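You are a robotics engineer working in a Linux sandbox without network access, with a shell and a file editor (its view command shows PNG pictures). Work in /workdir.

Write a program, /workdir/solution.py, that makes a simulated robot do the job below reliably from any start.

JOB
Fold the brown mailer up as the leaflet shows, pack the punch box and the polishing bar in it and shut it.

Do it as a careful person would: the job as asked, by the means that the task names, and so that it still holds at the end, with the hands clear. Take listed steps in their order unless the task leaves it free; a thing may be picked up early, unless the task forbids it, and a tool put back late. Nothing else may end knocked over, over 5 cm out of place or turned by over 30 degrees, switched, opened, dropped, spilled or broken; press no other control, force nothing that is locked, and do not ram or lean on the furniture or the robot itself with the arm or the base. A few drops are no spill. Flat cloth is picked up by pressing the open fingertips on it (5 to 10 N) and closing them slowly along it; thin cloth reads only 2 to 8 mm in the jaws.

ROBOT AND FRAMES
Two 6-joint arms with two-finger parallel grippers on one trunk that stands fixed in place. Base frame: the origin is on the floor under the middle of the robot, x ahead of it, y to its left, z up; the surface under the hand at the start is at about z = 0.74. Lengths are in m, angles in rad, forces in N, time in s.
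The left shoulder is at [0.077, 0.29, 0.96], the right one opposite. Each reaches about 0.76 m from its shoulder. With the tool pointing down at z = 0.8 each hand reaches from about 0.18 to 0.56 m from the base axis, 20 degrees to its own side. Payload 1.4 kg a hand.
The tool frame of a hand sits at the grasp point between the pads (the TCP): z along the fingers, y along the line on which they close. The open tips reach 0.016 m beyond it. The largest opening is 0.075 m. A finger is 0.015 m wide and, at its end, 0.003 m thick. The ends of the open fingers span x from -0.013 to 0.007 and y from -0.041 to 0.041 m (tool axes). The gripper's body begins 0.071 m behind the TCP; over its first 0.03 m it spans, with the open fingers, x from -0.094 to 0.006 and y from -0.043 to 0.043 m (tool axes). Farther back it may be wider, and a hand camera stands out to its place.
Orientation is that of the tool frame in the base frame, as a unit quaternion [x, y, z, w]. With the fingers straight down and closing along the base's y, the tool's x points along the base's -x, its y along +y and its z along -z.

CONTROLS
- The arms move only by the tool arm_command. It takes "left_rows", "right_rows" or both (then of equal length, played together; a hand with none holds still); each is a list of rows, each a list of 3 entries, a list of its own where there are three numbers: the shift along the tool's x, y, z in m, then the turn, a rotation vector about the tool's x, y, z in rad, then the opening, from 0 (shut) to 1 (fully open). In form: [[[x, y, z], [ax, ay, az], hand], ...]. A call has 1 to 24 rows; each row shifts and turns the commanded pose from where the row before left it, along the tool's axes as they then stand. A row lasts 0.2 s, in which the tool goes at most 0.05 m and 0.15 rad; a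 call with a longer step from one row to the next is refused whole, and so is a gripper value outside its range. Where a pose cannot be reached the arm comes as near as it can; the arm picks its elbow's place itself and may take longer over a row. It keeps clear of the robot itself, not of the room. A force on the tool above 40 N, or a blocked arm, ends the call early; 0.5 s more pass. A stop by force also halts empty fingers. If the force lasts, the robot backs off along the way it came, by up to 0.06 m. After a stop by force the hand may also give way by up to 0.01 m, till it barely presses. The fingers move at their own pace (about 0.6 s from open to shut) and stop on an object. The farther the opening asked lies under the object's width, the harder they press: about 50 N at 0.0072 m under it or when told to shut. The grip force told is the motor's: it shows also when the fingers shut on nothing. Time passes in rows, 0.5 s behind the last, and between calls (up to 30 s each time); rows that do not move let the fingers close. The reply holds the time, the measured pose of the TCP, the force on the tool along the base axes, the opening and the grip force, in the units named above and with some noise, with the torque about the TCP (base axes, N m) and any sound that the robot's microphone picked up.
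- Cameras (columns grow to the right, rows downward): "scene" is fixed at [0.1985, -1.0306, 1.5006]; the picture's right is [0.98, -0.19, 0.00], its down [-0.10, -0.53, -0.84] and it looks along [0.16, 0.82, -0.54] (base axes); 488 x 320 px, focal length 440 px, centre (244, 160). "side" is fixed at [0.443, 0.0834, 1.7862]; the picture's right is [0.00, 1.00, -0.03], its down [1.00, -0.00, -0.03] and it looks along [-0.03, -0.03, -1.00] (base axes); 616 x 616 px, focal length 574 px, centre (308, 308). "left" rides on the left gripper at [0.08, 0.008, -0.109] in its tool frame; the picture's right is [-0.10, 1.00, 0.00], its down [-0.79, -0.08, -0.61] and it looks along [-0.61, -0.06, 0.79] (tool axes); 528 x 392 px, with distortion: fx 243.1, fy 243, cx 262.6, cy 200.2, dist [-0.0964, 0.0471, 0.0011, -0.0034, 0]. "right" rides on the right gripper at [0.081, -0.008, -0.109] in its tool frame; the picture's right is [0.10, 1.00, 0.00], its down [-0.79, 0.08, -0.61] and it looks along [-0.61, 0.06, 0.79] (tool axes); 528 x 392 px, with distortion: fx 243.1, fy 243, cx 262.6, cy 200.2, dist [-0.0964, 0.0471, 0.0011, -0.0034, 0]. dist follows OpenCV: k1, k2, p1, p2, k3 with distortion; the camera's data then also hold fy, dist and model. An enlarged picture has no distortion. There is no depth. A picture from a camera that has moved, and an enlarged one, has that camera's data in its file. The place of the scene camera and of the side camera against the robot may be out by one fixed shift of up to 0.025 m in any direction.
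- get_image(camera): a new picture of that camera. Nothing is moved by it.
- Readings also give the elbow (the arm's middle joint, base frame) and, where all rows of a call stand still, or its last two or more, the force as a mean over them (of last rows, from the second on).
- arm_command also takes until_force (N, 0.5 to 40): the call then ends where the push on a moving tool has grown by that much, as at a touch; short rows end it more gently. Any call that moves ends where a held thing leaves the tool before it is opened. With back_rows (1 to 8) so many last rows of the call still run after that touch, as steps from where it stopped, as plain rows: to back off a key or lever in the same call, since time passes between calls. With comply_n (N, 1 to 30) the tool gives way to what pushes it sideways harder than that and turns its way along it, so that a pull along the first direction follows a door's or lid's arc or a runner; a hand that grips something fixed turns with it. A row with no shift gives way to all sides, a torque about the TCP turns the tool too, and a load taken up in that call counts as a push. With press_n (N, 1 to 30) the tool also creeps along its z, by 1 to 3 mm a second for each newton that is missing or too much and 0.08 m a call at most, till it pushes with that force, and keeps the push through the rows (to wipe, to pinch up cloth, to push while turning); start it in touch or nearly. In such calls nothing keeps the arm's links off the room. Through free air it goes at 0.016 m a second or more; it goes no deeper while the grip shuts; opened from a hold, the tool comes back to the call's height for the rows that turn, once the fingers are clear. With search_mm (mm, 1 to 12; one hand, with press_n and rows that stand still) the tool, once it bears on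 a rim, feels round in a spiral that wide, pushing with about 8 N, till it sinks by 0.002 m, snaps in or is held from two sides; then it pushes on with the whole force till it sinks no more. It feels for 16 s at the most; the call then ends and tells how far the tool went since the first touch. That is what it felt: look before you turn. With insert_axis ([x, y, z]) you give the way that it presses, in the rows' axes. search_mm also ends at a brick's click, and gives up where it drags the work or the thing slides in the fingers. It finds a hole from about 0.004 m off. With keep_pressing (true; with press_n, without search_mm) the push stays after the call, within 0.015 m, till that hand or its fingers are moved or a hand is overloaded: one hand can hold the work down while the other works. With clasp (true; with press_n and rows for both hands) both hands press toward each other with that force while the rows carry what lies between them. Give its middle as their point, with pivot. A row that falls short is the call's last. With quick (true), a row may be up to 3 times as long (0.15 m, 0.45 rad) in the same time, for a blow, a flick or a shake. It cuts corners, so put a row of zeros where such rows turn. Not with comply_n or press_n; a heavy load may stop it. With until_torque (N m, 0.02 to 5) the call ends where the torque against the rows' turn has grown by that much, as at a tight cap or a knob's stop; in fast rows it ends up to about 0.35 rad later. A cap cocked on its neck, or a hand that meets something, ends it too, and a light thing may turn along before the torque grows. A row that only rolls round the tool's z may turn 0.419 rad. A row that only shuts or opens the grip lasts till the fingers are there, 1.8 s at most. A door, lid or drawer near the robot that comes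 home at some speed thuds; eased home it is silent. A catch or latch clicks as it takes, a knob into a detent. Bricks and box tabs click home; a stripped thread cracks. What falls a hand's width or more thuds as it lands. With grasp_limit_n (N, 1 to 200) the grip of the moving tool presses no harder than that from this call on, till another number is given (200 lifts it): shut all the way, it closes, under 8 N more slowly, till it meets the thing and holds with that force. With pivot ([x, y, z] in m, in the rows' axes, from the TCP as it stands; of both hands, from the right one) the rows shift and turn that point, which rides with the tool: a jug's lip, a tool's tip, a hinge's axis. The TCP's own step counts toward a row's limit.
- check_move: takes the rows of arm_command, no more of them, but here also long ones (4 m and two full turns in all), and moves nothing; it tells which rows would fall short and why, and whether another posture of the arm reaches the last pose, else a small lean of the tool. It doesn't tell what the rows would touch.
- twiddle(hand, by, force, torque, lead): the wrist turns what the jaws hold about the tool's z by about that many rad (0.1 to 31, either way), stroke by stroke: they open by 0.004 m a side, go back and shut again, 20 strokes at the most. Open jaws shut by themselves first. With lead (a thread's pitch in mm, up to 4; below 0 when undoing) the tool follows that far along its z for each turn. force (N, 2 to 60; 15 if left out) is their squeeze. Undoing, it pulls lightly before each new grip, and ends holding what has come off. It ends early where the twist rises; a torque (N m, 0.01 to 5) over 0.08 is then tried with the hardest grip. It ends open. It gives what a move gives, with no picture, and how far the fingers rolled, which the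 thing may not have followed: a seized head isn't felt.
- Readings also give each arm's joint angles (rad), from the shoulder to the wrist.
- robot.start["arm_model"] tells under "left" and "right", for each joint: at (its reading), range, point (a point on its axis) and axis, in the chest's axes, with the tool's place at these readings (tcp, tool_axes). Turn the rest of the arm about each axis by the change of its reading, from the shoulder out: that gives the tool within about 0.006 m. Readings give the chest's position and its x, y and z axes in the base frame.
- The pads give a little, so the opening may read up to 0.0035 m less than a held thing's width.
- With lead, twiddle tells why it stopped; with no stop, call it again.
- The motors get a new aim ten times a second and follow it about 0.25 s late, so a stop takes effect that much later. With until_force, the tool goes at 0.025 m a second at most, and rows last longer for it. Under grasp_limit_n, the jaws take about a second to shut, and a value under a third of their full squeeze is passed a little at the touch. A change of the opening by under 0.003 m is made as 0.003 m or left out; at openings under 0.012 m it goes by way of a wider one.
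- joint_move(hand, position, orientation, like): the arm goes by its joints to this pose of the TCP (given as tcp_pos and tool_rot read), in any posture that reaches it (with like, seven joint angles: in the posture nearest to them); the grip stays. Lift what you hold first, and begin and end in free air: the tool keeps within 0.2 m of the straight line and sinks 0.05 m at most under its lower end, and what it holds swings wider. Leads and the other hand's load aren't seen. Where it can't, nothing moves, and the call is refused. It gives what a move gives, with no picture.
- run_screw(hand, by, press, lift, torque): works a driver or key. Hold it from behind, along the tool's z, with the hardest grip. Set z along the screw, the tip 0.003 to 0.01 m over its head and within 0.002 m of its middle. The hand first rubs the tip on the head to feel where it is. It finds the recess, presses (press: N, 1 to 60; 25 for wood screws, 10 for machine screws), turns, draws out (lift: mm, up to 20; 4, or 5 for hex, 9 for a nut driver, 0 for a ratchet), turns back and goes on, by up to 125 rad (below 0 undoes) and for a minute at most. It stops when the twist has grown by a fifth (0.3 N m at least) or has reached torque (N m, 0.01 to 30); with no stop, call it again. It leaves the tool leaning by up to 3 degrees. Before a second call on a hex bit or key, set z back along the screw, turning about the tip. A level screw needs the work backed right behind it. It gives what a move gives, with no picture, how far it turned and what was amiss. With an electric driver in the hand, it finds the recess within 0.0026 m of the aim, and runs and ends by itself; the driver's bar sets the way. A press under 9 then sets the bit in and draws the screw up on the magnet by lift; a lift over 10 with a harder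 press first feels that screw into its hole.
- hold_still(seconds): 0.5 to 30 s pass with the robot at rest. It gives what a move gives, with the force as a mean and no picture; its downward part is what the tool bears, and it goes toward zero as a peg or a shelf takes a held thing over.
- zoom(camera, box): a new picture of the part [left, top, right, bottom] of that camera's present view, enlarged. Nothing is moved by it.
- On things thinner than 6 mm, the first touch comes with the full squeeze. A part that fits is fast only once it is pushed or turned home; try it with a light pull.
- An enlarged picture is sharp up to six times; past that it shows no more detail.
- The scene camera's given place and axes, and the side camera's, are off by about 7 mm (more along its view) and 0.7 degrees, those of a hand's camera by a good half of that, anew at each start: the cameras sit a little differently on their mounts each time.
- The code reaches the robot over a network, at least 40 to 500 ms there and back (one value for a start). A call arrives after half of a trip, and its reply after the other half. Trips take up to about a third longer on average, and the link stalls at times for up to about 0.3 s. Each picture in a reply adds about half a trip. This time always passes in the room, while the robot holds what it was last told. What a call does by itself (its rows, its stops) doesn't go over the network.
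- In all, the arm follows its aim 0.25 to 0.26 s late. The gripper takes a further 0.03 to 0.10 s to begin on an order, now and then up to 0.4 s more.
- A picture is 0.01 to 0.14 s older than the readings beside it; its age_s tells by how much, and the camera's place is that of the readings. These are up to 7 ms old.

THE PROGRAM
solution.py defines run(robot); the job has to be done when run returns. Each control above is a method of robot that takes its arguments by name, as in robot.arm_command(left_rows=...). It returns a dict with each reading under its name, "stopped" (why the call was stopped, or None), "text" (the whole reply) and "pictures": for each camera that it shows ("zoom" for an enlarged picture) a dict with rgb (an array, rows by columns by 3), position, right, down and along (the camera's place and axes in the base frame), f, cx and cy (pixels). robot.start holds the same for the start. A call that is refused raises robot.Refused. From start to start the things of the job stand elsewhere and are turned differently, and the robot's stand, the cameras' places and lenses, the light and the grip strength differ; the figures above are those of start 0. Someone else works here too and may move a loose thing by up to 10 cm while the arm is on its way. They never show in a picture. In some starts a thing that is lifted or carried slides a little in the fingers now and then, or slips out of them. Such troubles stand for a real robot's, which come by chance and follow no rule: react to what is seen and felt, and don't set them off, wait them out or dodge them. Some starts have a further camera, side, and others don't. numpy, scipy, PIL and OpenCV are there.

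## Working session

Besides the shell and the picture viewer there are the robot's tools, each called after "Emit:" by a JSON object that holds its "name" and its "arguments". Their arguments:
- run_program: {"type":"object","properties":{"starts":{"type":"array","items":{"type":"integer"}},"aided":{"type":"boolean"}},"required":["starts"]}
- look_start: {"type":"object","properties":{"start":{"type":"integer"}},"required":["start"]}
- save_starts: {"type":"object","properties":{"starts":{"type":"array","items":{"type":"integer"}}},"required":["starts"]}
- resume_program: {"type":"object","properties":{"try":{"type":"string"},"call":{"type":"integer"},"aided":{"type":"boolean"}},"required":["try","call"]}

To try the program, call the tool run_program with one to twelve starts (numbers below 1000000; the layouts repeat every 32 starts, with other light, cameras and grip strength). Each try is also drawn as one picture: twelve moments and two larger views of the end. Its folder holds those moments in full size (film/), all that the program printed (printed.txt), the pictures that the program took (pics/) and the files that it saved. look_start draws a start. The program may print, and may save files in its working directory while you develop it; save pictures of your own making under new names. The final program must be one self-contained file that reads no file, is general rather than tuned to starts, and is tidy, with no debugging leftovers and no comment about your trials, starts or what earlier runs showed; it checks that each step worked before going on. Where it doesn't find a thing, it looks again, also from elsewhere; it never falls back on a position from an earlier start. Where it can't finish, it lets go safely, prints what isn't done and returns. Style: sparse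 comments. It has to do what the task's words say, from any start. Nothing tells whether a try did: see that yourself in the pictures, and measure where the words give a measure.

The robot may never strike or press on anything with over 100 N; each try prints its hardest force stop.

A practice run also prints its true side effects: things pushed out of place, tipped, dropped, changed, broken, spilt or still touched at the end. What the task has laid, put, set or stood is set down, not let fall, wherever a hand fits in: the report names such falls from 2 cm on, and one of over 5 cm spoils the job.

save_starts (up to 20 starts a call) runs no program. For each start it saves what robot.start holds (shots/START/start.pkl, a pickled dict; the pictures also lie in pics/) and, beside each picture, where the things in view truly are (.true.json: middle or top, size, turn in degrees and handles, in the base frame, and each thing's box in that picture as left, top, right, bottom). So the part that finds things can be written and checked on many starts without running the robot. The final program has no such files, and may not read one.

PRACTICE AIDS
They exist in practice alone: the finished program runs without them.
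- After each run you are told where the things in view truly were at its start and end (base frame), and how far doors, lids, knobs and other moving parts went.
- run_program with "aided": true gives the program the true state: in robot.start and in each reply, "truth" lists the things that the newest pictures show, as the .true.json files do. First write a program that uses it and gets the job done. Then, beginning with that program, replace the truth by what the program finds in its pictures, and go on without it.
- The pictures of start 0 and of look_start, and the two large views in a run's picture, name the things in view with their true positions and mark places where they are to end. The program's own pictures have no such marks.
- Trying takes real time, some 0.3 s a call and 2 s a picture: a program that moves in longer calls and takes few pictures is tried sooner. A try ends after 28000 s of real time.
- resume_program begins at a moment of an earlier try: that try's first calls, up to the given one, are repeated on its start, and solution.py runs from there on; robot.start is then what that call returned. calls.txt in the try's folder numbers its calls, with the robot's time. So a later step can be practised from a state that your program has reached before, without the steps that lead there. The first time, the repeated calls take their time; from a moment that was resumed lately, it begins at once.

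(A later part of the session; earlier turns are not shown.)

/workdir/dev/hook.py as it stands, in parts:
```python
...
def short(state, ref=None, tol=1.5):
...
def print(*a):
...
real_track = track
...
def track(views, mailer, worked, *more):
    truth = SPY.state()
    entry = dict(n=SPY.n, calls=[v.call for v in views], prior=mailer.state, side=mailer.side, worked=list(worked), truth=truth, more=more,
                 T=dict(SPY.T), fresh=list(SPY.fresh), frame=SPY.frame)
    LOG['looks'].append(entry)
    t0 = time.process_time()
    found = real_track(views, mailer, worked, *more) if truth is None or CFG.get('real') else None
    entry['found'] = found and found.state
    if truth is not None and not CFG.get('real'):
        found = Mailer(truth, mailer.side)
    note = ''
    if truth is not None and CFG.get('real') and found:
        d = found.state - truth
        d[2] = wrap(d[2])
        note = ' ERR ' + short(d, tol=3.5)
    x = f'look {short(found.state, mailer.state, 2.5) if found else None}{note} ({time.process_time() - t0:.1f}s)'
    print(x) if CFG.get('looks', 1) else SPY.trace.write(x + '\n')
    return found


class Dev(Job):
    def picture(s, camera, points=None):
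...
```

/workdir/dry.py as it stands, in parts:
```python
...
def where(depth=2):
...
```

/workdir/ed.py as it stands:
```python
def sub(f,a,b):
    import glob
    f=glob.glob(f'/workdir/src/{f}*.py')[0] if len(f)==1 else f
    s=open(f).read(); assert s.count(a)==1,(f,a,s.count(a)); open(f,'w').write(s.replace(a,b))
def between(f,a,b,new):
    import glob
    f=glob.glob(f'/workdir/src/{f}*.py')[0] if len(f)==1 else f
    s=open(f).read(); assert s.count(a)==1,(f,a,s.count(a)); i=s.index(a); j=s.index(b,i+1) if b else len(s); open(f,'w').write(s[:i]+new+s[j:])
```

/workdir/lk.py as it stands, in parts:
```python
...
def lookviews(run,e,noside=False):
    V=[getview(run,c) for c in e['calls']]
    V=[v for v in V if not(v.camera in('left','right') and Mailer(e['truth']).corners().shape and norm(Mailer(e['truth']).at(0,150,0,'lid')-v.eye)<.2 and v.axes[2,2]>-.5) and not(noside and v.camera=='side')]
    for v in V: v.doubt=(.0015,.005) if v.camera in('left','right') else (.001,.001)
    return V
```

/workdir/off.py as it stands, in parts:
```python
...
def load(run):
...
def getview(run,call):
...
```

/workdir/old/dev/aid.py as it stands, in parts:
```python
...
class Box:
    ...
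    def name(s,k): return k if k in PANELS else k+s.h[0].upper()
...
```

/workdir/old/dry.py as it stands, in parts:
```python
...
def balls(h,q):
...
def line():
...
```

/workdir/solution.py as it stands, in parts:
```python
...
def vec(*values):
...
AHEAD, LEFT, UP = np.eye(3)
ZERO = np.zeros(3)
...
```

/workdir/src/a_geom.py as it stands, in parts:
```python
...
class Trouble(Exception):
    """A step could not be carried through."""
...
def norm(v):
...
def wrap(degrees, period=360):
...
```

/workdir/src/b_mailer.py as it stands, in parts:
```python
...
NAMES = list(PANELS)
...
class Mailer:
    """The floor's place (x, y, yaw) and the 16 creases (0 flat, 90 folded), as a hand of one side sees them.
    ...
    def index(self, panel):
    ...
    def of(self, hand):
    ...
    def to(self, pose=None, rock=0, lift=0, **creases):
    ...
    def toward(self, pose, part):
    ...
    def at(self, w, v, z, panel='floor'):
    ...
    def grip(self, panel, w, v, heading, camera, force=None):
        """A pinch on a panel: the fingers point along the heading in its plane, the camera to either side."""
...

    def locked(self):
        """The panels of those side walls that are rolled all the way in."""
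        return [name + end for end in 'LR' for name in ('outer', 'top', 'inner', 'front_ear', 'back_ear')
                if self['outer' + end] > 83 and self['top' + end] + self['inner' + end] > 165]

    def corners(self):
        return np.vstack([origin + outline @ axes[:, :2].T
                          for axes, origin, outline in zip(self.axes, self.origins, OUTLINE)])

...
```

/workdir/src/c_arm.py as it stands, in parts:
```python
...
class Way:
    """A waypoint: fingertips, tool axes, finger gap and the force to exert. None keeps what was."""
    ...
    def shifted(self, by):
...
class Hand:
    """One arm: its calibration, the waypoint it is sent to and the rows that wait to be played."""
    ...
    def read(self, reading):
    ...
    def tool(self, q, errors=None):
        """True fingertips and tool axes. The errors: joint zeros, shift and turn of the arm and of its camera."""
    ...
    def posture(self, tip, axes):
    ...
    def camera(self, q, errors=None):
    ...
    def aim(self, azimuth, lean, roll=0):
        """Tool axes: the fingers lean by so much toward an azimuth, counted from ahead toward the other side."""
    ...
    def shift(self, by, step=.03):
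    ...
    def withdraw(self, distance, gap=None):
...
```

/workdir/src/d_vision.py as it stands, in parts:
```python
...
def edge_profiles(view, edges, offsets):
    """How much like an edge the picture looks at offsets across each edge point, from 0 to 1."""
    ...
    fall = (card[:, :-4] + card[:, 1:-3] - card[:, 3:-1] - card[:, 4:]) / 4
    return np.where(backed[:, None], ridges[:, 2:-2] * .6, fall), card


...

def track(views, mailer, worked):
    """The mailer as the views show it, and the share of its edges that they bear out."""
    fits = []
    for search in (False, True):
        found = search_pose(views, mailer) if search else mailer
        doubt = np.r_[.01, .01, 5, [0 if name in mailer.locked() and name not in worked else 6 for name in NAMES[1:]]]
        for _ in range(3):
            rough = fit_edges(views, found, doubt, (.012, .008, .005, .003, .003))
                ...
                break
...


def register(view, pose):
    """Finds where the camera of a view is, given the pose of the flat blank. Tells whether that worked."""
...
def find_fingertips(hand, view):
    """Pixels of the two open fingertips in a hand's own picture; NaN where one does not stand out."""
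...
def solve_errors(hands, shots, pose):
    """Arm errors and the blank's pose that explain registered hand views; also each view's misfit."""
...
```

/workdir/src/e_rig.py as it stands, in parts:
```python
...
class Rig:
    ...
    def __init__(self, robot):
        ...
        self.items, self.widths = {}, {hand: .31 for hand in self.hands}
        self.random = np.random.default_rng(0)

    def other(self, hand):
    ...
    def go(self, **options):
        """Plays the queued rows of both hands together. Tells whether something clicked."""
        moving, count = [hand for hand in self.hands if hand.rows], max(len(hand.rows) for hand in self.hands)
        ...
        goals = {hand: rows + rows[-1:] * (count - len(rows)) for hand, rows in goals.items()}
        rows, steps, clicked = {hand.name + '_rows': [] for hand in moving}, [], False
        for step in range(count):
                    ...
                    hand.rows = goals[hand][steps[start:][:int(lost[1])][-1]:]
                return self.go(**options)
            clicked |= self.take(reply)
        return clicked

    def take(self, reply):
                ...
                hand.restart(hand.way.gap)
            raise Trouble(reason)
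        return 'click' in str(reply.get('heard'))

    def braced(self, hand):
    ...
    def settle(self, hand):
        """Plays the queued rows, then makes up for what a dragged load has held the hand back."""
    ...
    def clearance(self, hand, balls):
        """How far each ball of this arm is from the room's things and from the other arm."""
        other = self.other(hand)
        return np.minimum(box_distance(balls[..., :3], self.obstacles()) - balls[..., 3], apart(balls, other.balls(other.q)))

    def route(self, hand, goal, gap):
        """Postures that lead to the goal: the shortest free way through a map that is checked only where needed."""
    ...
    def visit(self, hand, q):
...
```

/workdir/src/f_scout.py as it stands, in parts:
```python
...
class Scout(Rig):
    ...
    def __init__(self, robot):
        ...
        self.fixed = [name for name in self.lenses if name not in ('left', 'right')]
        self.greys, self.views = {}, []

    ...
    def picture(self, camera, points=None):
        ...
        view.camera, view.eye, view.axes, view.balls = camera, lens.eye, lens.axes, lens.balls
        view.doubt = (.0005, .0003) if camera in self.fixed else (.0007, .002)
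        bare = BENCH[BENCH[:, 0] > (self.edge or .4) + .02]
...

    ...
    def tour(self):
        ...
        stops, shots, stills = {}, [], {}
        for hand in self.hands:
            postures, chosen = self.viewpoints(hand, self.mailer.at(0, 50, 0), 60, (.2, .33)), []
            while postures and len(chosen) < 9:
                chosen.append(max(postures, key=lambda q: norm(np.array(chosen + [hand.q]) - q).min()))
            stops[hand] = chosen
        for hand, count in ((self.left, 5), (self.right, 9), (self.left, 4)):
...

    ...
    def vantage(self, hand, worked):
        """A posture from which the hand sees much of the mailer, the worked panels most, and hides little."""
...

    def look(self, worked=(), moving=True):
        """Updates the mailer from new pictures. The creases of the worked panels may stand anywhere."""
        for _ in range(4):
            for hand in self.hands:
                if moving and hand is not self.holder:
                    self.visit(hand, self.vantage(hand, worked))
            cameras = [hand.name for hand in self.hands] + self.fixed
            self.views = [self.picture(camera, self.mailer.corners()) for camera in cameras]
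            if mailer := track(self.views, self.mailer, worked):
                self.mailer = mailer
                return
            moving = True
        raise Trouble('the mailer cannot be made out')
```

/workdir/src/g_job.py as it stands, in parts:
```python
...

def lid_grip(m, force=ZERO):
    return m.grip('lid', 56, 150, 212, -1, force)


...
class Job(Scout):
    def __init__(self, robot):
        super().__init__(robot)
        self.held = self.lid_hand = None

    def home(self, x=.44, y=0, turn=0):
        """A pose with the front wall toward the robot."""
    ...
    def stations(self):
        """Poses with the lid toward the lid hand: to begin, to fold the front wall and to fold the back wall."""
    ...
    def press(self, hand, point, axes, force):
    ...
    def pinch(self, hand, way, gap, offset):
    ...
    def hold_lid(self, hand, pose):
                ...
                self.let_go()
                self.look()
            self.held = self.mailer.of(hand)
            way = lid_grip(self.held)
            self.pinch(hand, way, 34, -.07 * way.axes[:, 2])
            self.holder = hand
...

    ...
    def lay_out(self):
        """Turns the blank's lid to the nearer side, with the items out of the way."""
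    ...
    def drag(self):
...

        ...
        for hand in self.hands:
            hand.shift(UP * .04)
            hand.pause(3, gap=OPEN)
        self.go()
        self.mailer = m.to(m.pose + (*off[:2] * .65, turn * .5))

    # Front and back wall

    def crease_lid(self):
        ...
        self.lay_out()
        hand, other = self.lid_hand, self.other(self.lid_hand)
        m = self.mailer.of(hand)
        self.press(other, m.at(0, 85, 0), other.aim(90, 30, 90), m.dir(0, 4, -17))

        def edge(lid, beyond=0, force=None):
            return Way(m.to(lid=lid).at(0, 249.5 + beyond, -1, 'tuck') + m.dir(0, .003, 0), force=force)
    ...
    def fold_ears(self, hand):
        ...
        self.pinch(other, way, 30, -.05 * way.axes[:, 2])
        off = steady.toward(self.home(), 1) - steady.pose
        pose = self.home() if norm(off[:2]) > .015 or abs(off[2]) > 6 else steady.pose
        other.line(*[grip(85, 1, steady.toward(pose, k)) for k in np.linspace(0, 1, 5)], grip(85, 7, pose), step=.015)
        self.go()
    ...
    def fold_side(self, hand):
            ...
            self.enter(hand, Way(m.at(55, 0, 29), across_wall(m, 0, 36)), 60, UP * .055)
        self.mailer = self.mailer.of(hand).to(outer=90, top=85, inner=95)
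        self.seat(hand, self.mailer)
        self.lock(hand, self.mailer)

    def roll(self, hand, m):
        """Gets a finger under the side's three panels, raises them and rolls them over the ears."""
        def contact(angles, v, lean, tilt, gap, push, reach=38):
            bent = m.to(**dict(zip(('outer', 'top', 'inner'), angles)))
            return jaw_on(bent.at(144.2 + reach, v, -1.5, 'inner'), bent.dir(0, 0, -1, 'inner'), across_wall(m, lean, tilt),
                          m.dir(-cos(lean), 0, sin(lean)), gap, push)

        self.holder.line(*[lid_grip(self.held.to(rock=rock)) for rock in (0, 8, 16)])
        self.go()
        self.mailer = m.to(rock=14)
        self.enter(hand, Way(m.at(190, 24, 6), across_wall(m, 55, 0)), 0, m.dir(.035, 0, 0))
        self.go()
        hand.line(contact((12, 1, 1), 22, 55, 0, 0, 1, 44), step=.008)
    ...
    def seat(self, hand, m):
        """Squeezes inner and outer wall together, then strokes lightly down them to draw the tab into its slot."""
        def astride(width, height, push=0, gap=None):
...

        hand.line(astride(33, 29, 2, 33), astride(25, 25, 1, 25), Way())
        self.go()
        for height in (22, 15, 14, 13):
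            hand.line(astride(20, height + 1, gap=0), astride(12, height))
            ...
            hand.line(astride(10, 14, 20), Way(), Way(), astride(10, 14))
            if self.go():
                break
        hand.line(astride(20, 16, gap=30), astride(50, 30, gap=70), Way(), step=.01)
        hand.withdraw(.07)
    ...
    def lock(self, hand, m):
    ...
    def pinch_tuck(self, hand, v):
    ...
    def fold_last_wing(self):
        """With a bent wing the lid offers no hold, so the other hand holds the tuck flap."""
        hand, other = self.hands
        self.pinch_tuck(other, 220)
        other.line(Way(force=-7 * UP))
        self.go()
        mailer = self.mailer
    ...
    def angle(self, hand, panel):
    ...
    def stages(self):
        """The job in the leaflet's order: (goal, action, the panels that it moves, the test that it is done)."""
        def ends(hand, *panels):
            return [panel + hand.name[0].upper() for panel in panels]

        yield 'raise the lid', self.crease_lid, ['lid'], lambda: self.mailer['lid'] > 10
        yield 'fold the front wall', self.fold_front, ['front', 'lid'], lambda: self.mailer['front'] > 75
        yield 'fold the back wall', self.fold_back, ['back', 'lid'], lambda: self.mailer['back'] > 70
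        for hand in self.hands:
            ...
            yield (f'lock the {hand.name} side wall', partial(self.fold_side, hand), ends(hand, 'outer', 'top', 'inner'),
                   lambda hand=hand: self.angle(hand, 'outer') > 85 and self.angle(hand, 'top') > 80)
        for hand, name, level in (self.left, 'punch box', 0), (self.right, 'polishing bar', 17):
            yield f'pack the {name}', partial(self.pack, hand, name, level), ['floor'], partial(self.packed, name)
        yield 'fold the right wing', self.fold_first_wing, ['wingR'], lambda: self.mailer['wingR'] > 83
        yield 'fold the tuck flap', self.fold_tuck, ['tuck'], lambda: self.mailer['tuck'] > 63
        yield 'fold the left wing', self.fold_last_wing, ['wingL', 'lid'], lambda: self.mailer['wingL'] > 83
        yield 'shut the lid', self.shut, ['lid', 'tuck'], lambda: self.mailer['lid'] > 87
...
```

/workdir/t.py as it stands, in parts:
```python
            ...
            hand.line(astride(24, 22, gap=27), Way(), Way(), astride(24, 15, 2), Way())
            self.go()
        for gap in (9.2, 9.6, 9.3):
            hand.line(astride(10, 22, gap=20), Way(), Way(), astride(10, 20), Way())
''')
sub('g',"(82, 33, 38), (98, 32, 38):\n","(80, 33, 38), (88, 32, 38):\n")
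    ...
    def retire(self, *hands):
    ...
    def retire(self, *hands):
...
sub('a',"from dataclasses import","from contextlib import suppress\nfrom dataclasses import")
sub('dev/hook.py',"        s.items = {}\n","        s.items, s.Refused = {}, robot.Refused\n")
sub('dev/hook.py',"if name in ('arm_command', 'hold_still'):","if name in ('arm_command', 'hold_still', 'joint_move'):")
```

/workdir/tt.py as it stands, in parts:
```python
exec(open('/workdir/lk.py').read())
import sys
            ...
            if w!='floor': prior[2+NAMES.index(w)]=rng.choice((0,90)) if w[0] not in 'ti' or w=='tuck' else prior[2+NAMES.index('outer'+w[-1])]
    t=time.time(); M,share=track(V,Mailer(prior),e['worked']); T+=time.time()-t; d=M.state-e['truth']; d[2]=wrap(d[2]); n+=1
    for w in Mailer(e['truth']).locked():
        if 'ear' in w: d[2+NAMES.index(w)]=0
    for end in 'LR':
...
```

View /workdir/pics/b.png

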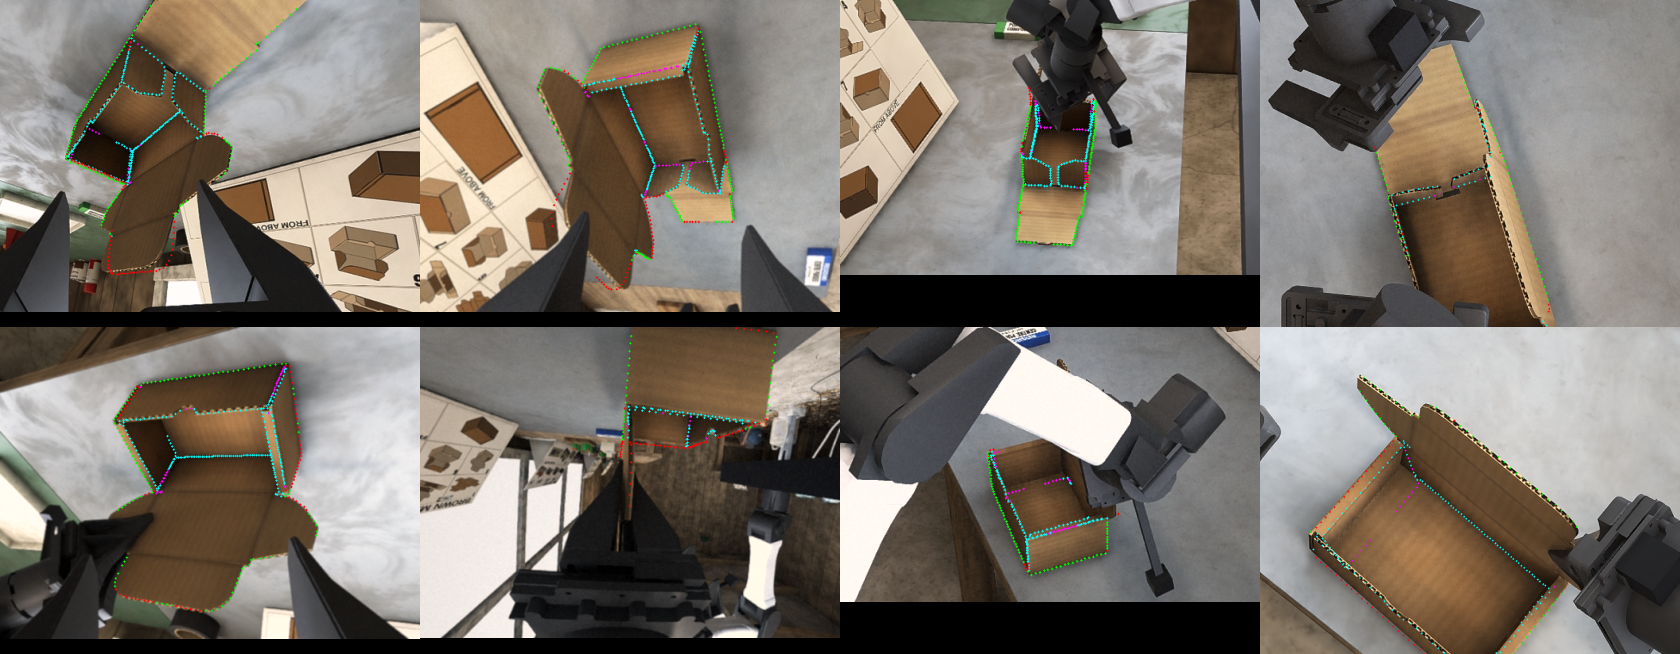

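```bash
cd /workdir && python3 - <<'E'
from ed import *
sub('d',"    return np.where(backed[:, None], ridges[:, 2:-2] * .6, fall), card","    return np.where(backed[:, None], ridges[:, 2:-2] * .6, np.maximum(fall, ridges[:, 2:-2] * card[:, 4:] * .45)), card")
sub('d',"def track(views, mailer, worked):","def track(views, mailer, worked, firm):")
sub('d',"""        doubt = np.r_[.01, .01, 5, [0 if name in mailer.locked() and name not in worked else 6 for name in NAMES[1:]]]
""","")
sub('d',"""    fits = []
    for search""","""    loose = ['front', 'back', 'lid', *worked]
    doubt, fits = np.r_[.01, .01, 5, [0 if name in firm else 6 if name in loose else 1.5 for name in NAMES[1:]]], []
    for search""")
between('b','    def locked(self):','    def corners(self):','''    def near(self, pose, distance, turn):
        return norm(self.pose[:2] - pose[:2]) < distance and abs(wrap(self.pose[2] - pose[2])) < turn

''')
sub('f',"self.greys, self.views = {}, []","self.greys, self.views, self.firm = {}, [], []")
sub('f',"view.doubt = (.0005, .0003) if camera in self.fixed else (.0007, .002)","view.doubt = (.001, .001) if camera in self.fixed else (.0015, .005)")
between('f','    def look(self, worked=(), moving=True):',"        raise Trouble('the mailer cannot be made out')",'''    def look(self, worked=(), moving=True):
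        """Updates the mailer from new pictures, in which the worked panels may stand anywhere. A surprise is checked anew."""
        idle, lost = [hand for hand in self.hands if hand is not self.holder], False
        for attempt in range(6):
            for hand in idle:
                if lost and attempt % 2:
                    self.retire(hand)
                elif moving or attempt:
                    self.visit(hand, self.vantage(hand, worked))
            before = self.mailer.corners()
            self.views = [self.picture(camera, None if lost else before) for camera in [hand.name for hand in idle] + self.fixed]
            unsure = [name for name in (NAMES if lost and attempt > 1 else worked) if name not in self.firm]
            found, share = track(self.views, self.mailer, unsure, self.firm)
            if not (lost := share < .45):
                self.mailer = found
                if share > .62 - .03 * attempt and norm(found.corners() - before).max() < .06:
                    return
''')
# job
sub('g',"self.held = self.lid_hand = None","self.held = self.lid_hand = None\n        self.rounds = dict.fromkeys(self.hands, 0)")
sub('g','''        off = steady.toward(self.home(), 1) - steady.pose
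        pose = self.home() if norm(off[:2]) > .015 or abs(off[2]) > 6 else steady.pose
''','''        pose = steady.pose if steady.near(self.home(), .015, 6) else self.home()
''')
sub('g','''        self.mailer = self.mailer.of(hand).to(outer=90, top=85, inner=95)
        self.seat(hand, self.mailer)
        self.lock(hand, self.mailer)
''','''        self.mailer = self.mailer.of(hand).to(outer=90, top=90, inner=90, front_ear=90, back_ear=90, front=88)
        clicked = self.seat(hand, self.mailer)
        clicked |= self.lock(hand, self.mailer)
        self.rounds[hand] += 3 if clicked else 1

    def locked(self, hand):
        """A side wall is fast if it stands by itself and its tab has clicked, or it has stayed so through three rounds."""
        panels = ends(hand, 'outer', 'top', 'inner', 'front_ear', 'back_ear')
        if self.angle(hand, 'outer') < 83 or self.rounds[hand] < 3:
            self.rounds[hand] *= self.angle(hand, 'outer') >= 83
            return False
        self.firm, self.mailer = self.firm + panels, self.mailer.to(**dict.fromkeys(panels, 90))
        return True
''')
sub('g','''        hand.line(astride(33, 29, 2, 33), astride(25, 25, 1, 25), Way())
        self.go()
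''','''        hand.line(astride(33, 29, 2, 33), astride(25, 25, 1, 25), Way())
        self.go()
''')
sub('g','''        def ends(hand, *panels):
            return [panel + hand.name[0].upper() for panel in panels]

''','')
sub('g','''def lid_grip(m, force=ZERO):''','''def ends(hand, *panels):
    return [panel + hand.name[0].upper() for panel in panels]


def lid_grip(m, force=ZERO):''')
sub('g','''                   lambda hand=hand: self.angle(hand, 'outer') > 85 and self.angle(hand, 'top') > 80)''','''                   partial(self.locked, hand))''')
E
python3 - <<'E'
from ed import *
# clicks are counted in one place
sub('e','''"""Plays the queued rows of both hands together. Tells whether something clicked."""''','''"""Plays the queued rows of both hands together."""''')
sub('e',"rows, steps, clicked = {hand.name + '_rows': [] for hand in moving}, [], False","rows, steps = {hand.name + '_rows': [] for hand in moving}, []")
sub('e','''                return self.go(**options)
            clicked |= self.take(reply)
        return clicked
''','''                return self.go(**options)
            self.take(reply)
''')
sub('e','''        for hand in self.hands:
            hand.read(reply)
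        reason =''','''        for hand in self.hands:
            hand.read(reply)
        self.clicked |= 'click' in str(reply.get('heard'))
        reason =''')
sub('e','''            raise Trouble(reason)
        return 'click' in str(reply.get('heard'))
''','''            raise Trouble(reason)
''')
sub('e',"        self.random = np.random.default_rng(0)","        self.random, self.clicked = np.random.default_rng(0), False")
sub('e','''                for hand in self.hands:
                    before = hand.tcp
                    hand.read(reply)
                    hand.command, hand.adrift = hand.tcp if hand in moving else before, True
''','''                before = {hand: hand.tcp for hand in self.hands}
                self.take(dict(reply, stopped=None))
                for hand in self.hands:
                    hand.command, hand.adrift = hand.tcp if hand in moving else before[hand], True
''')
sub('g','''            if self.go():
                break
''','''            self.go()
            if self.clicked:
                break
''')
sub('g','''        hand.shift(UP * .04)
        return self.go()
''','''        hand.shift(UP * .04)
        self.go()
''')
between('g','''        clicked = self.seat(hand, self.mailer)''','''    def roll(self''','''        self.seat(hand, self.mailer)
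        self.lock(hand, self.mailer)
        self.rounds += 1

    def locked(self, hand):
        """A side wall is fast if it stands by itself and its tab has clicked, or if it has stood through three rounds."""
        standing = self.angle(hand, 'outer') > 83
        fast = standing and (self.clicked or self.rounds > 2)
        self.clicked, self.rounds = False, self.rounds if standing and not fast else 0
        if fast:
            self.firm += ends(hand, 'outer', 'top', 'inner', 'front_ear', 'back_ear')
            self.mailer = self.mailer.to(**dict.fromkeys(self.firm, 90))
        return fast

''')
sub('g',"self.rounds = dict.fromkeys(self.hands, 0)","self.rounds = 0")
sub('g','''        m = self.mailer.of(hand)
        if m['outer'] < 70 or m['top'] + m['inner'] < 110:''','''        m, self.clicked = self.mailer.of(hand), False
        if m['outer'] < 70:''')
sub('g',"        self.clicked, self.rounds = False, self.rounds if standing and not fast else 0\n","        self.rounds = self.rounds if standing and not fast else 0\n")
# fetch
sub('g','''    # Front and back wall
''','''    def fetch(self, pose):
        """Brings a mailer that has strayed back to the pose: by its front wall, once that stands."""
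        def path(part, hand, w, heading, camera):
            m = self.mailer.of(hand)
            return [m.to(m.toward(pose, part * k)).grip('front', w, -80, heading, camera, -UP) for k in np.linspace(0, 1, 9)]

        def worth(option):
            hand, ways = option[1], path(*option)
            ease = self.ease(hand, *ways[::2], *[way.shifted(-.06 * way.axes[:, 2]) for way in ways[::8]])
            if ease < .02:
                return -1
            room = self.clearance(hand, hand.balls(hand.posture(ways[0].tip, ways[0].axes), 30)).min()
            return option[0] + min(ease, .2) + 100 * min(room - .004, 0) - abs(option[2]) * .001

        for _ in range(4):
            if self.holder or self.mailer.near(pose, .035, 12) or self.mailer['lid'] > 45:
                return
            if self.mailer['front'] < 30:
                return self.lay_out()
            self.retire(*self.hands)
            option = max(itertools.product((1, .6, .3), self.hands, (25, 40, -25), (122, 105, 90, 70), (1, -1)), key=worth)
            if worth(option) < 0:
                return
            (part, hand), ways = option[:2], path(*option)
            self.pinch(hand, ways[0], 30, -.05 * ways[0].axes[:, 2])
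            hand.line(*ways, step=.015)
            self.settle(hand)
            self.mailer = self.mailer.to(self.mailer.toward(pose, part))
            hand.withdraw(.06, 22)
            self.go()
            self.look()

    # Front and back wall
''')
sub('g','''        hand, other = self.lid_hand, self.other(self.lid_hand)
        m = self.mailer.of(hand)
        _, bend, leave = self.stations()
''','''        hand, other = self.lid_hand, self.other(self.lid_hand)
        start, bend, leave = self.stations()
        self.fetch(start if self.mailer['front'] < 30 else bend)
        m = self.mailer.of(hand)
''')
sub('g','''        hand, other = self.lid_hand, self.other(self.lid_hand)
        m = self.mailer.of(hand)
        self.press(other, m.of(other).at(130''','''        hand, other = self.lid_hand, self.other(self.lid_hand)
        self.fetch(self.stations()[2])
        m = self.mailer.of(hand)
        self.press(other, m.of(other).at(130''')
sub('g','''        other = self.other(hand)
        steady = self.mailer.of(other)
''','''        other = self.other(hand)
        self.fetch(self.home())
        steady = self.mailer.of(other)
''')
sub('g','''                self.look()
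            self.held = self.mailer.of(hand)
''','''                self.look()
            self.fetch(self.home())
            self.held = self.mailer.of(hand)
''')
sub('g','''        hand, other = self.hands
        self.pinch_tuck(other, 220)''','''        hand, other = self.hands
        self.fetch(self.home(.425, 0, 4))
        self.pinch_tuck(other, 220)''')
sub('g','''        hand, other = self.hands
        m = self.mailer.of(hand)
        lid, tuck = m['lid'], m['tuck']''','''        hand, other = self.hands
        self.fetch(self.home(.425, 0, 4))
        m = self.mailer.of(hand)
        lid, tuck = m['lid'], m['tuck']''')
sub('g',"self.mailer['front'] > 75","self.mailer['front'] > 72")
sub('g',"self.mailer['back'] > 70","self.mailer['back'] > 68")
sub('g',"self.mailer['wingR'] > 83","self.mailer['wingR'] > 81")
sub('g',"self.mailer['wingL'] > 83","self.mailer['wingL'] > 81")
sub('g',"self.mailer['tuck'] > 63","self.mailer['tuck'] > 61")
between('dev/hook.py',"    found = real_track(","    x = f'look",'''    found, share = real_track(views, mailer, worked, *more)
    entry['found'] = found.state
    note = f' share {share:.2f}'
    if truth is not None:
        d = found.state - truth
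        d[2] = wrap(d[2])
        for k in more[0]:
            d[2 + NAMES.index(k)] = 0
        note += ' ERR ' + short(d, tol=3.5)
''')
sub('dev/hook.py',"    print(x) if CFG.get('looks', 1) else SPY.trace.write(x + '\\n')\n    return found","    odd = share < .65 or truth is not None and (norm(d[:2]) > .003 or abs(d[2]) > 1.5 or np.abs(d[3:]).max() > 6)\n    print(x) if CFG.get('looks', 0) or odd else SPY.trace.write(x + '\\n')\n    return found, share")
sub('tt.py',"t=time.time(); M,share=track(V,Mailer(prior),e['worked'])","firm=[w+end for end in 'LR' for w in ('outer','top','inner','front_ear','back_ear') if Mailer(e['truth'])['outer'+end]>83 and 'outer'+end not in e['worked']]; prior=Mailer(prior).to(**dict.fromkeys(firm,90)).state\n    t=time.time(); M,share=track(V,Mailer(prior),e['worked'],firm)")
sub('tt.py',"""    for w in Mailer(e['truth']).locked():
        if 'ear' in w: d[2+NAMES.index(w)]=0""","""    for w in firm: d[2+NAMES.index(w)]=0""")
sub('lk.py',"and v.axes[2,2]>-.5)","and v.axes[2,2]>-.62)")
E
(python3 tt.py - 0 064 065 068 > /tmp/t1 2>&1 &  python3 tt.py n 0 064 065 068 > /tmp/t2 2>&1; wait); cat /tmp/t1; echo; cat /tmp/t2; cat dry.py
```

```text
065_start1 11 oR,tR,iR tilt0 share 0.79 | -0,-1,0.4 feR=99
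1 of 97 time 0.9839316840024338 rms [0.63 0.98 0.13 1.08 0.73 0.91 0.54 1.23 0.68 0.41 0.   0.86 0.62 1.06 0.54 0.47 0.   0.54 0.81] share [0.66 0.8  0.86]

064_start12 12 oR,tR,iR tilt3 share 0.63 | 1,3,0.2 feR=5
065_start1 11 oR,tR,iR tilt0 share 0.80 | -1,-1,0.5 feR=99
065_start12 16 floor tilt0 share 0.82 | 1,3,0.0
065_start12 17 floor tilt0 share 0.83 | 2,3,-0.0
4 of 97 time 0.9196404255542558 rms [0.79 0.94 0.14 1.11 0.88 1.14 0.48 1.19 0.69 0.45 0.   0.99 0.66 1.23 0.63 0.55 0.   0.75 0.94] share [0.72 0.79 0.87]
"""Kinematic dry run of src: dry.py start[:edge] ...   (env V=1 verbose)"""
exec(open('off.py').read())
import os,json,io,contextlib,traceback
from scipy.spatial import cKDTree
STIFF0=STIFFNESS.copy()
def shell(x,y,z,d=9):
    g=np.stack(np.meshgrid(*[np.linspace(a,b,max(2,int((b-a)/d)+1)) for a,b in(x,y,z)],indexing='ij'),-1)
    m=np.ones(g.shape[:3],bool); m[1:-1,1:-1,1:-1]=False; return g[m]
FIN=[]
for z in np.arange(16,-59,-4.):
    x0=np.interp(-z,(-16,10,30,45,50),(-4,-27,-44,-69,-90)); t=np.interp(-z,(-16,10,30,48),(3,6,13.5,20))
    for x in np.linspace(x0,7,int((7-x0)/7)+2): FIN+=[(x,0,z),(x,t*(1 if x>-30 else .6),z)]
FIN=np.array(FIN)
RIGID=np.vstack([shell((-94,7),(-42,42),(-101,-60),12),[(-43+30*np.cos(a),30*np.sin(a),z) for a in np.arange(0,6.28,.45) for z in range(-200,-100,14)],shell((0,70),(-10,10),(-128,-116),12),shell((66,106),(-26,26),(-138,-106),12)])
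def cloud(side,q,gap):
    p,R,(S,E,J,W,n)=forward(side,q); f=FIN+[0,gap/2,0]; X=np.vstack([f,f*[1,-1,1],RIGID])/1e3
    k=np.cross(unit(W-J),n); E=E+.057*np.cross(unit(J-E),n)
    return p+X@R.T,X[:,2],np.array([[*(a+(c-a)*t),r] for a,c,r,m in((W+.04*k,W+.088*k,.04,3),(W,J,.032,3),(J,E,.046,12)) for t in np.linspace(0,1,m)])
def apart2(a,aa,c,ca):
    ta,tc=cKDTree(a),cKDTree(c)
    return min(ta.query(c,distance_upper_bound=.06)[0].min(),(ta.query(ca[:,:3])[0]-ca[:,3]).min(),(tc.query(aa[:,:3])[0]-aa[:,3]).min(),(np.linalg.norm(aa[:,None,:3]-ca[:,:3],axis=2)-aa[:,3:]-ca[:,3]).min()-.015)
def truth(n):
    T={}
    for f in glob.glob(f'shots/{n}/pics/*.true.json'):
        d=json.load(open(f))
        for t in (d if isinstance(d,list) else d['things']): T[t['name']]=t
    return T
def where(depth=2):
    return '<'.join(f'{f.name}:{f.lineno}' for f in traceback.extract_stack()[::-1] if 'g_job' in f.filename and f.name not in('achieve','work','run','<lambda>'))
class Mock:
    def __init__(s,n,check=True):
        s.start=pickle.load(open(f'shots/{n}/start.pkl','rb')); s.r={k:v for k,v in s.start.items() if k!='pictures'}; s.r['stopped']=None; s.t=s.n=0; s.notes=[]; s.check=check
        s.low={}; s.P={h:(vec(*s.r[h+'_tcp_pos']),Rotation.from_quat(s.r[h+'_tool_rot']).as_matrix()) for h in('left','right')}
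    def arm_command(s,**a):
        bad={}; w=where(); n=len(a.get('left_rows') or a.get('right_rows')); s.n+=1; job=s.job
        def note(k,d,lim):
            if d<lim: bad[k]=min(bad.get(k,9),d)
        for i in range(n):
            for h in job.hands:
                if h.name+'_rows' not in a: continue
                d,t,g=a[h.name+'_rows'][i]; assert np.linalg.norm(d)<=.05 and np.linalg.norm(t)<=.15 and 0<=g<=1
                p,R=s.P[h.name]; s.P[h.name]=p,R=p+R@d,R@rot(t); s.r[h.name+'_tcp_pos']=p; s.r[h.name+'_tool_rot']=Rotation.from_matrix(R).as_quat()
                s.r[h.name+'_opening']=max(g*.075,.036 if len(h.load) or w.startswith('pick') else .002 if w.startswith('pinch') else 0)
            if not s.check: continue
            Q=[inverse(h.side,*s.P[h.name]) for h in job.hands]
            C=[cloud(h.side,q,s.r[h.name+'_opening']*1e3) for h,q in zip(job.hands,Q)]; note('HANDS',apart2(C[0][0],C[0][2],C[1][0],C[1][2]),.008)
            for h,q,(X,z,arm) in zip(job.hands,Q,C):
                if h.name+'_rows' not in a: continue
                note(h.name[0]+' joint',min(joint_room(q),q[2]-ELBOW_BEND-.1),.04); note(h.name[0]+' PLATE',box_distance(X,FIXTURES[1:2]).min(),.008); note(h.name[0]+' LEAFLET',box_distance(X,job.room()[-3:]).min(),.0)
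                note(h.name[0]+' table',X[z<-.012,2].min()-.74,.004)
                for k,p in job.items.items():
                    if not w.startswith(('pick','set_down','park')): note(h.name[0]+' ITEM '+k,box_distance(X,[item_box(k,p)]).min(),.01)
                if 'pick' not in w and 'park' not in w: s.low.setdefault(w.split('<')[-1].split(':')[0],[]).append(X[X[:,2]<.766,:2])
        s.t+=.7+.2*n
        if bad: s.notes.append(f'{w}: '+', '.join(f'{k} {v*1e3:.0f}' for k,v in bad.items()))
        return dict(s.r)
    def hold_still(s,seconds): s.t+=seconds; return dict(s.r)
class Dry(Job):
    def survey(s):
        s.retire(*s.hands); s.mailer=flat_blank(truepose(list(s.T.values()))); s.edge=s.EDGE; s.widths={s.left:s.W[0]+.004,s.right:s.W[1]+.004}
        s.items={k:vec(*s.T[k]['centre'][:2],s.T[k]['yaw']) for k in ITEM_HALF if s.ITEMS}
    def picture(s,camera,points=None): s.pics+=1
    def recover(s): raise
    def locate(s,name,views=()): pass
    def packed(s,name): return name not in s.items
    def achieve(s,*a):
        try: return Job.achieve(s,*a)
        except Trouble as e: s.failed=e; raise RuntimeError
    def parking(s,hand,name,boxes,least):
        p=Job.parking(s,hand,name,boxes,least); s.robot.notes.append(f'park {name[:3]} {least*1e3-5:.0f}->'+(f'{p[1]} {s.spare(name,[p[1]],boxes)[0]*1e3:.0f}' if p else 'NONE')); return p
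RNG=np.random.default_rng(int(os.environ.get('SEED',0)))
def track(views,mailer,worked):
    p=float(os.environ.get('P',0)) if worked and not JOB.holder else 0; return mailer.to(mailer.pose+RNG.uniform(-1,1,3)*(.001,.001,.3)*p)
def find_item(view,name,*a,**k): return JOB.items[name].copy(),1
EDGES=pickle.load(open('edges.pkl','rb'))
def dry(n,edge=None,check=True,cls=Dry):
    global JOB
    STIFFNESS[:]=STIFF0*1e5
    m=Mock(n,check); JOB=m.job=j=cls(m); j.T=truth(n); j.EDGE=edge or round(EDGES[n][0]-.004,2); j.W=EDGES[n][1:]; j.pics=0; j.ITEMS=True; t0=time.time()
    try:
        j.work()
        m.result='ok'
    except RuntimeError: e=j.failed; m.result=f'FAIL {e} '+'<'.join(f'{f.name}:{f.lineno}' for f in traceback.extract_tb(e.__traceback__)[::-1] if 'g_job' in f.filename and f.name not in('achieve','work'))
    print(n,j.EDGE,m.result,m.n,'calls',round(m.t),'s',j.pics,'pics','cpu',round(time.time()-t0))
    for x in m.notes: print('   ',x)
    return m
if __name__=='__main__':
    for a in sys.argv[1:]: dry(int(a.split(':')[0]),float(a.split(':')[1]) if ':' in a else None,'Q' not in os.environ)
```

```bash
cd /workdir && python3 - <<'E'
from ed import *
sub('dry.py',"def track(views,mailer,worked):","def track(views,mailer,worked,firm):")
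sub('dry.py',"(.001,.001,.3)*p)","(.001,.001,.3)*p),.8")
sub('dry.py',"s.t+=.7+.2*n","s.t+=.7+.2*n; job.clicked|=w.startswith('lock')")
E
cat > sv.py <<'E'
exec(open('/workdir/lk.py').read())
start=pickle.load(open('shots/0/start.pkl','rb'))
for run in sys.argv[1:]:
    L=load(run); st=L['states'][1]; old=[dict((k[1],v[1]) for k,v in h[1])['errors'] for h in st['hands']]; pose0=st['frame'][1]
    hands=Hand('left',1,start),Hand('right',-1,start); shots=[]; stills=[]
    for d in L['views'][4:]:
        if d['call']>st['n']: break
        v=getview(run,d['call'])
        if v.camera in('left','right'):
            k=int(v.camera=='right'); v.tips=find_fingertips(hands[k],v); shots.append((hands[k],d['q'][k],v))
        else: stills.append(v)
    shots=shots[:18]; pose=pose0+(.004,-.004,1); good=[s for s in shots if register(s[2],pose)]; n0=len(good)
    for _ in range(2):
        errors,found,mis=solve_errors(hands,good,pose)
        for h,q,v in shots: v.eye,v.axes=h.camera(q,errors[hands.index(h)])
        pose,good=found,[s for s in shots if register(s[2],found)]
    D=[]
    for h,e,o in zip(hands,errors,old):
        h.errors=o; q=h.posture(vec(.42,.05*h.side,.76),h.aim(60,30)); a,b=Mailer([*pose]+[0]*16),Mailer([*pose0]+[0]*16)
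        D.append(((h.tool(q,e)[0]-a.origins[0])@a.axes[0]-(h.tool(q,o)[0]-b.origins[0])@b.axes[0])*1e3)
    print(run,n0,len(good),'misfit',np.percentile(mis,[50,80,100]),'share',np.percentile([s[2].agreed/s[2].counted for s in good],[0,50]),'tipdiff',*D,[(v.camera,register(v,pose),round(v.agreed/max(v.counted,1),2)) for v in stills])
E
(python3 sv.py 063_start0 063_start6 063_start15 064_start1 064_start12 065_start1 065_start12 065_start15 > /tmp/t1 2>&1 & Q=1 P=10 SEED=1 python3 dry.py 1 12 > /tmp/t2 2>&1; wait); sed 's/np.True_/T/g;s/np.False_/F/g;s/np.float64//g' /tmp/t1; cat /tmp/t2
```

```text
063_start0 18 18 misfit [0.74 0.92 1.32] share [0.9  0.96] tipdiff [-0.23  0.13 -0.11] [-0.01  0.18 -0.4 ] [('scene', T, (0.93)), ('side', T, (0.96))]
063_start6 18 18 misfit [0.83 1.25 3.72] share [0.9  0.96] tipdiff [ 0.09  0.16 -0.01] [-0.12  0.16 -0.2 ] [('scene', F, (0.97)), ('side', T, (0.95)), ('scene', T, (0.83)), ('scene', T, (0.9))]
063_start15 18 18 misfit [0.67 0.93 1.31] share [0.92 0.96] tipdiff [-0.12  0.27 -0.15] [ 0.11  0.09 -0.31] [('scene', T, (0.98)), ('side', T, (0.98)), ('scene', T, (0.94))]
064_start1 18 18 misfit [1.07 1.22 1.48] share [0.88 0.93] tipdiff [ 0.03  0.11 -0.91] [ 0.39 -0.15 -0.71] [('scene', T, (0.91)), ('side', T, (0.9)), ('scene', T, (0.93))]
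064_start12 18 18 misfit [0.87 1.19 1.5 ] share [0.81 0.92] tipdiff [ 0.05  0.18 -0.48] [ 0.41  0.47 -0.94] [('scene', T, (0.97)), ('side', T, (0.92)), ('scene', T, (0.89)), ('scene', T, (0.88))]
065_start1 18 18 misfit [0.97 1.32 1.45] share [0.89 0.93] tipdiff [ 0.09  0.08 -0.9 ] [ 0.32 -0.17 -0.64] [('scene', T, (0.9)), ('side', T, (0.89)), ('scene', T, (0.93))]
065_start12 18 18 misfit [0.74 1.09 1.35] share [0.81 0.92] tipdiff [ 0.04  0.18 -0.45] [ 0.39  0.42 -1.1 ] [('scene', T, (0.96)), ('side', T, (0.92)), ('scene', T, (0.89)), ('scene', T, (0.88))]
065_start15 18 18 misfit [0.76 0.94 1.08] share [0.91 0.96] tipdiff [-0.11  0.21 -0.21] [ 0.07  0.09 -0.29] [('scene', T, (0.98)), ('side', T, (0.98)), ('scene', T, (0.94))]
1 0.25 ok 244 calls 688 s 88 pics cpu 12
    park pun -1000->[  0.27   0.34 -90.  ] 41
    park pol -20->[ 0.55 -0.37  0.  ] 35
12 0.35 ok 253 calls 701 s 99 pics cpu 12
    park pun -5->[0.52 0.37 0.  ] 35
    park pol -17->[ 0.67 -0.28  0.  ] 33
```

```bash
cd /workdir && python3 mk.py tries=3
```

```text
(no output)
```

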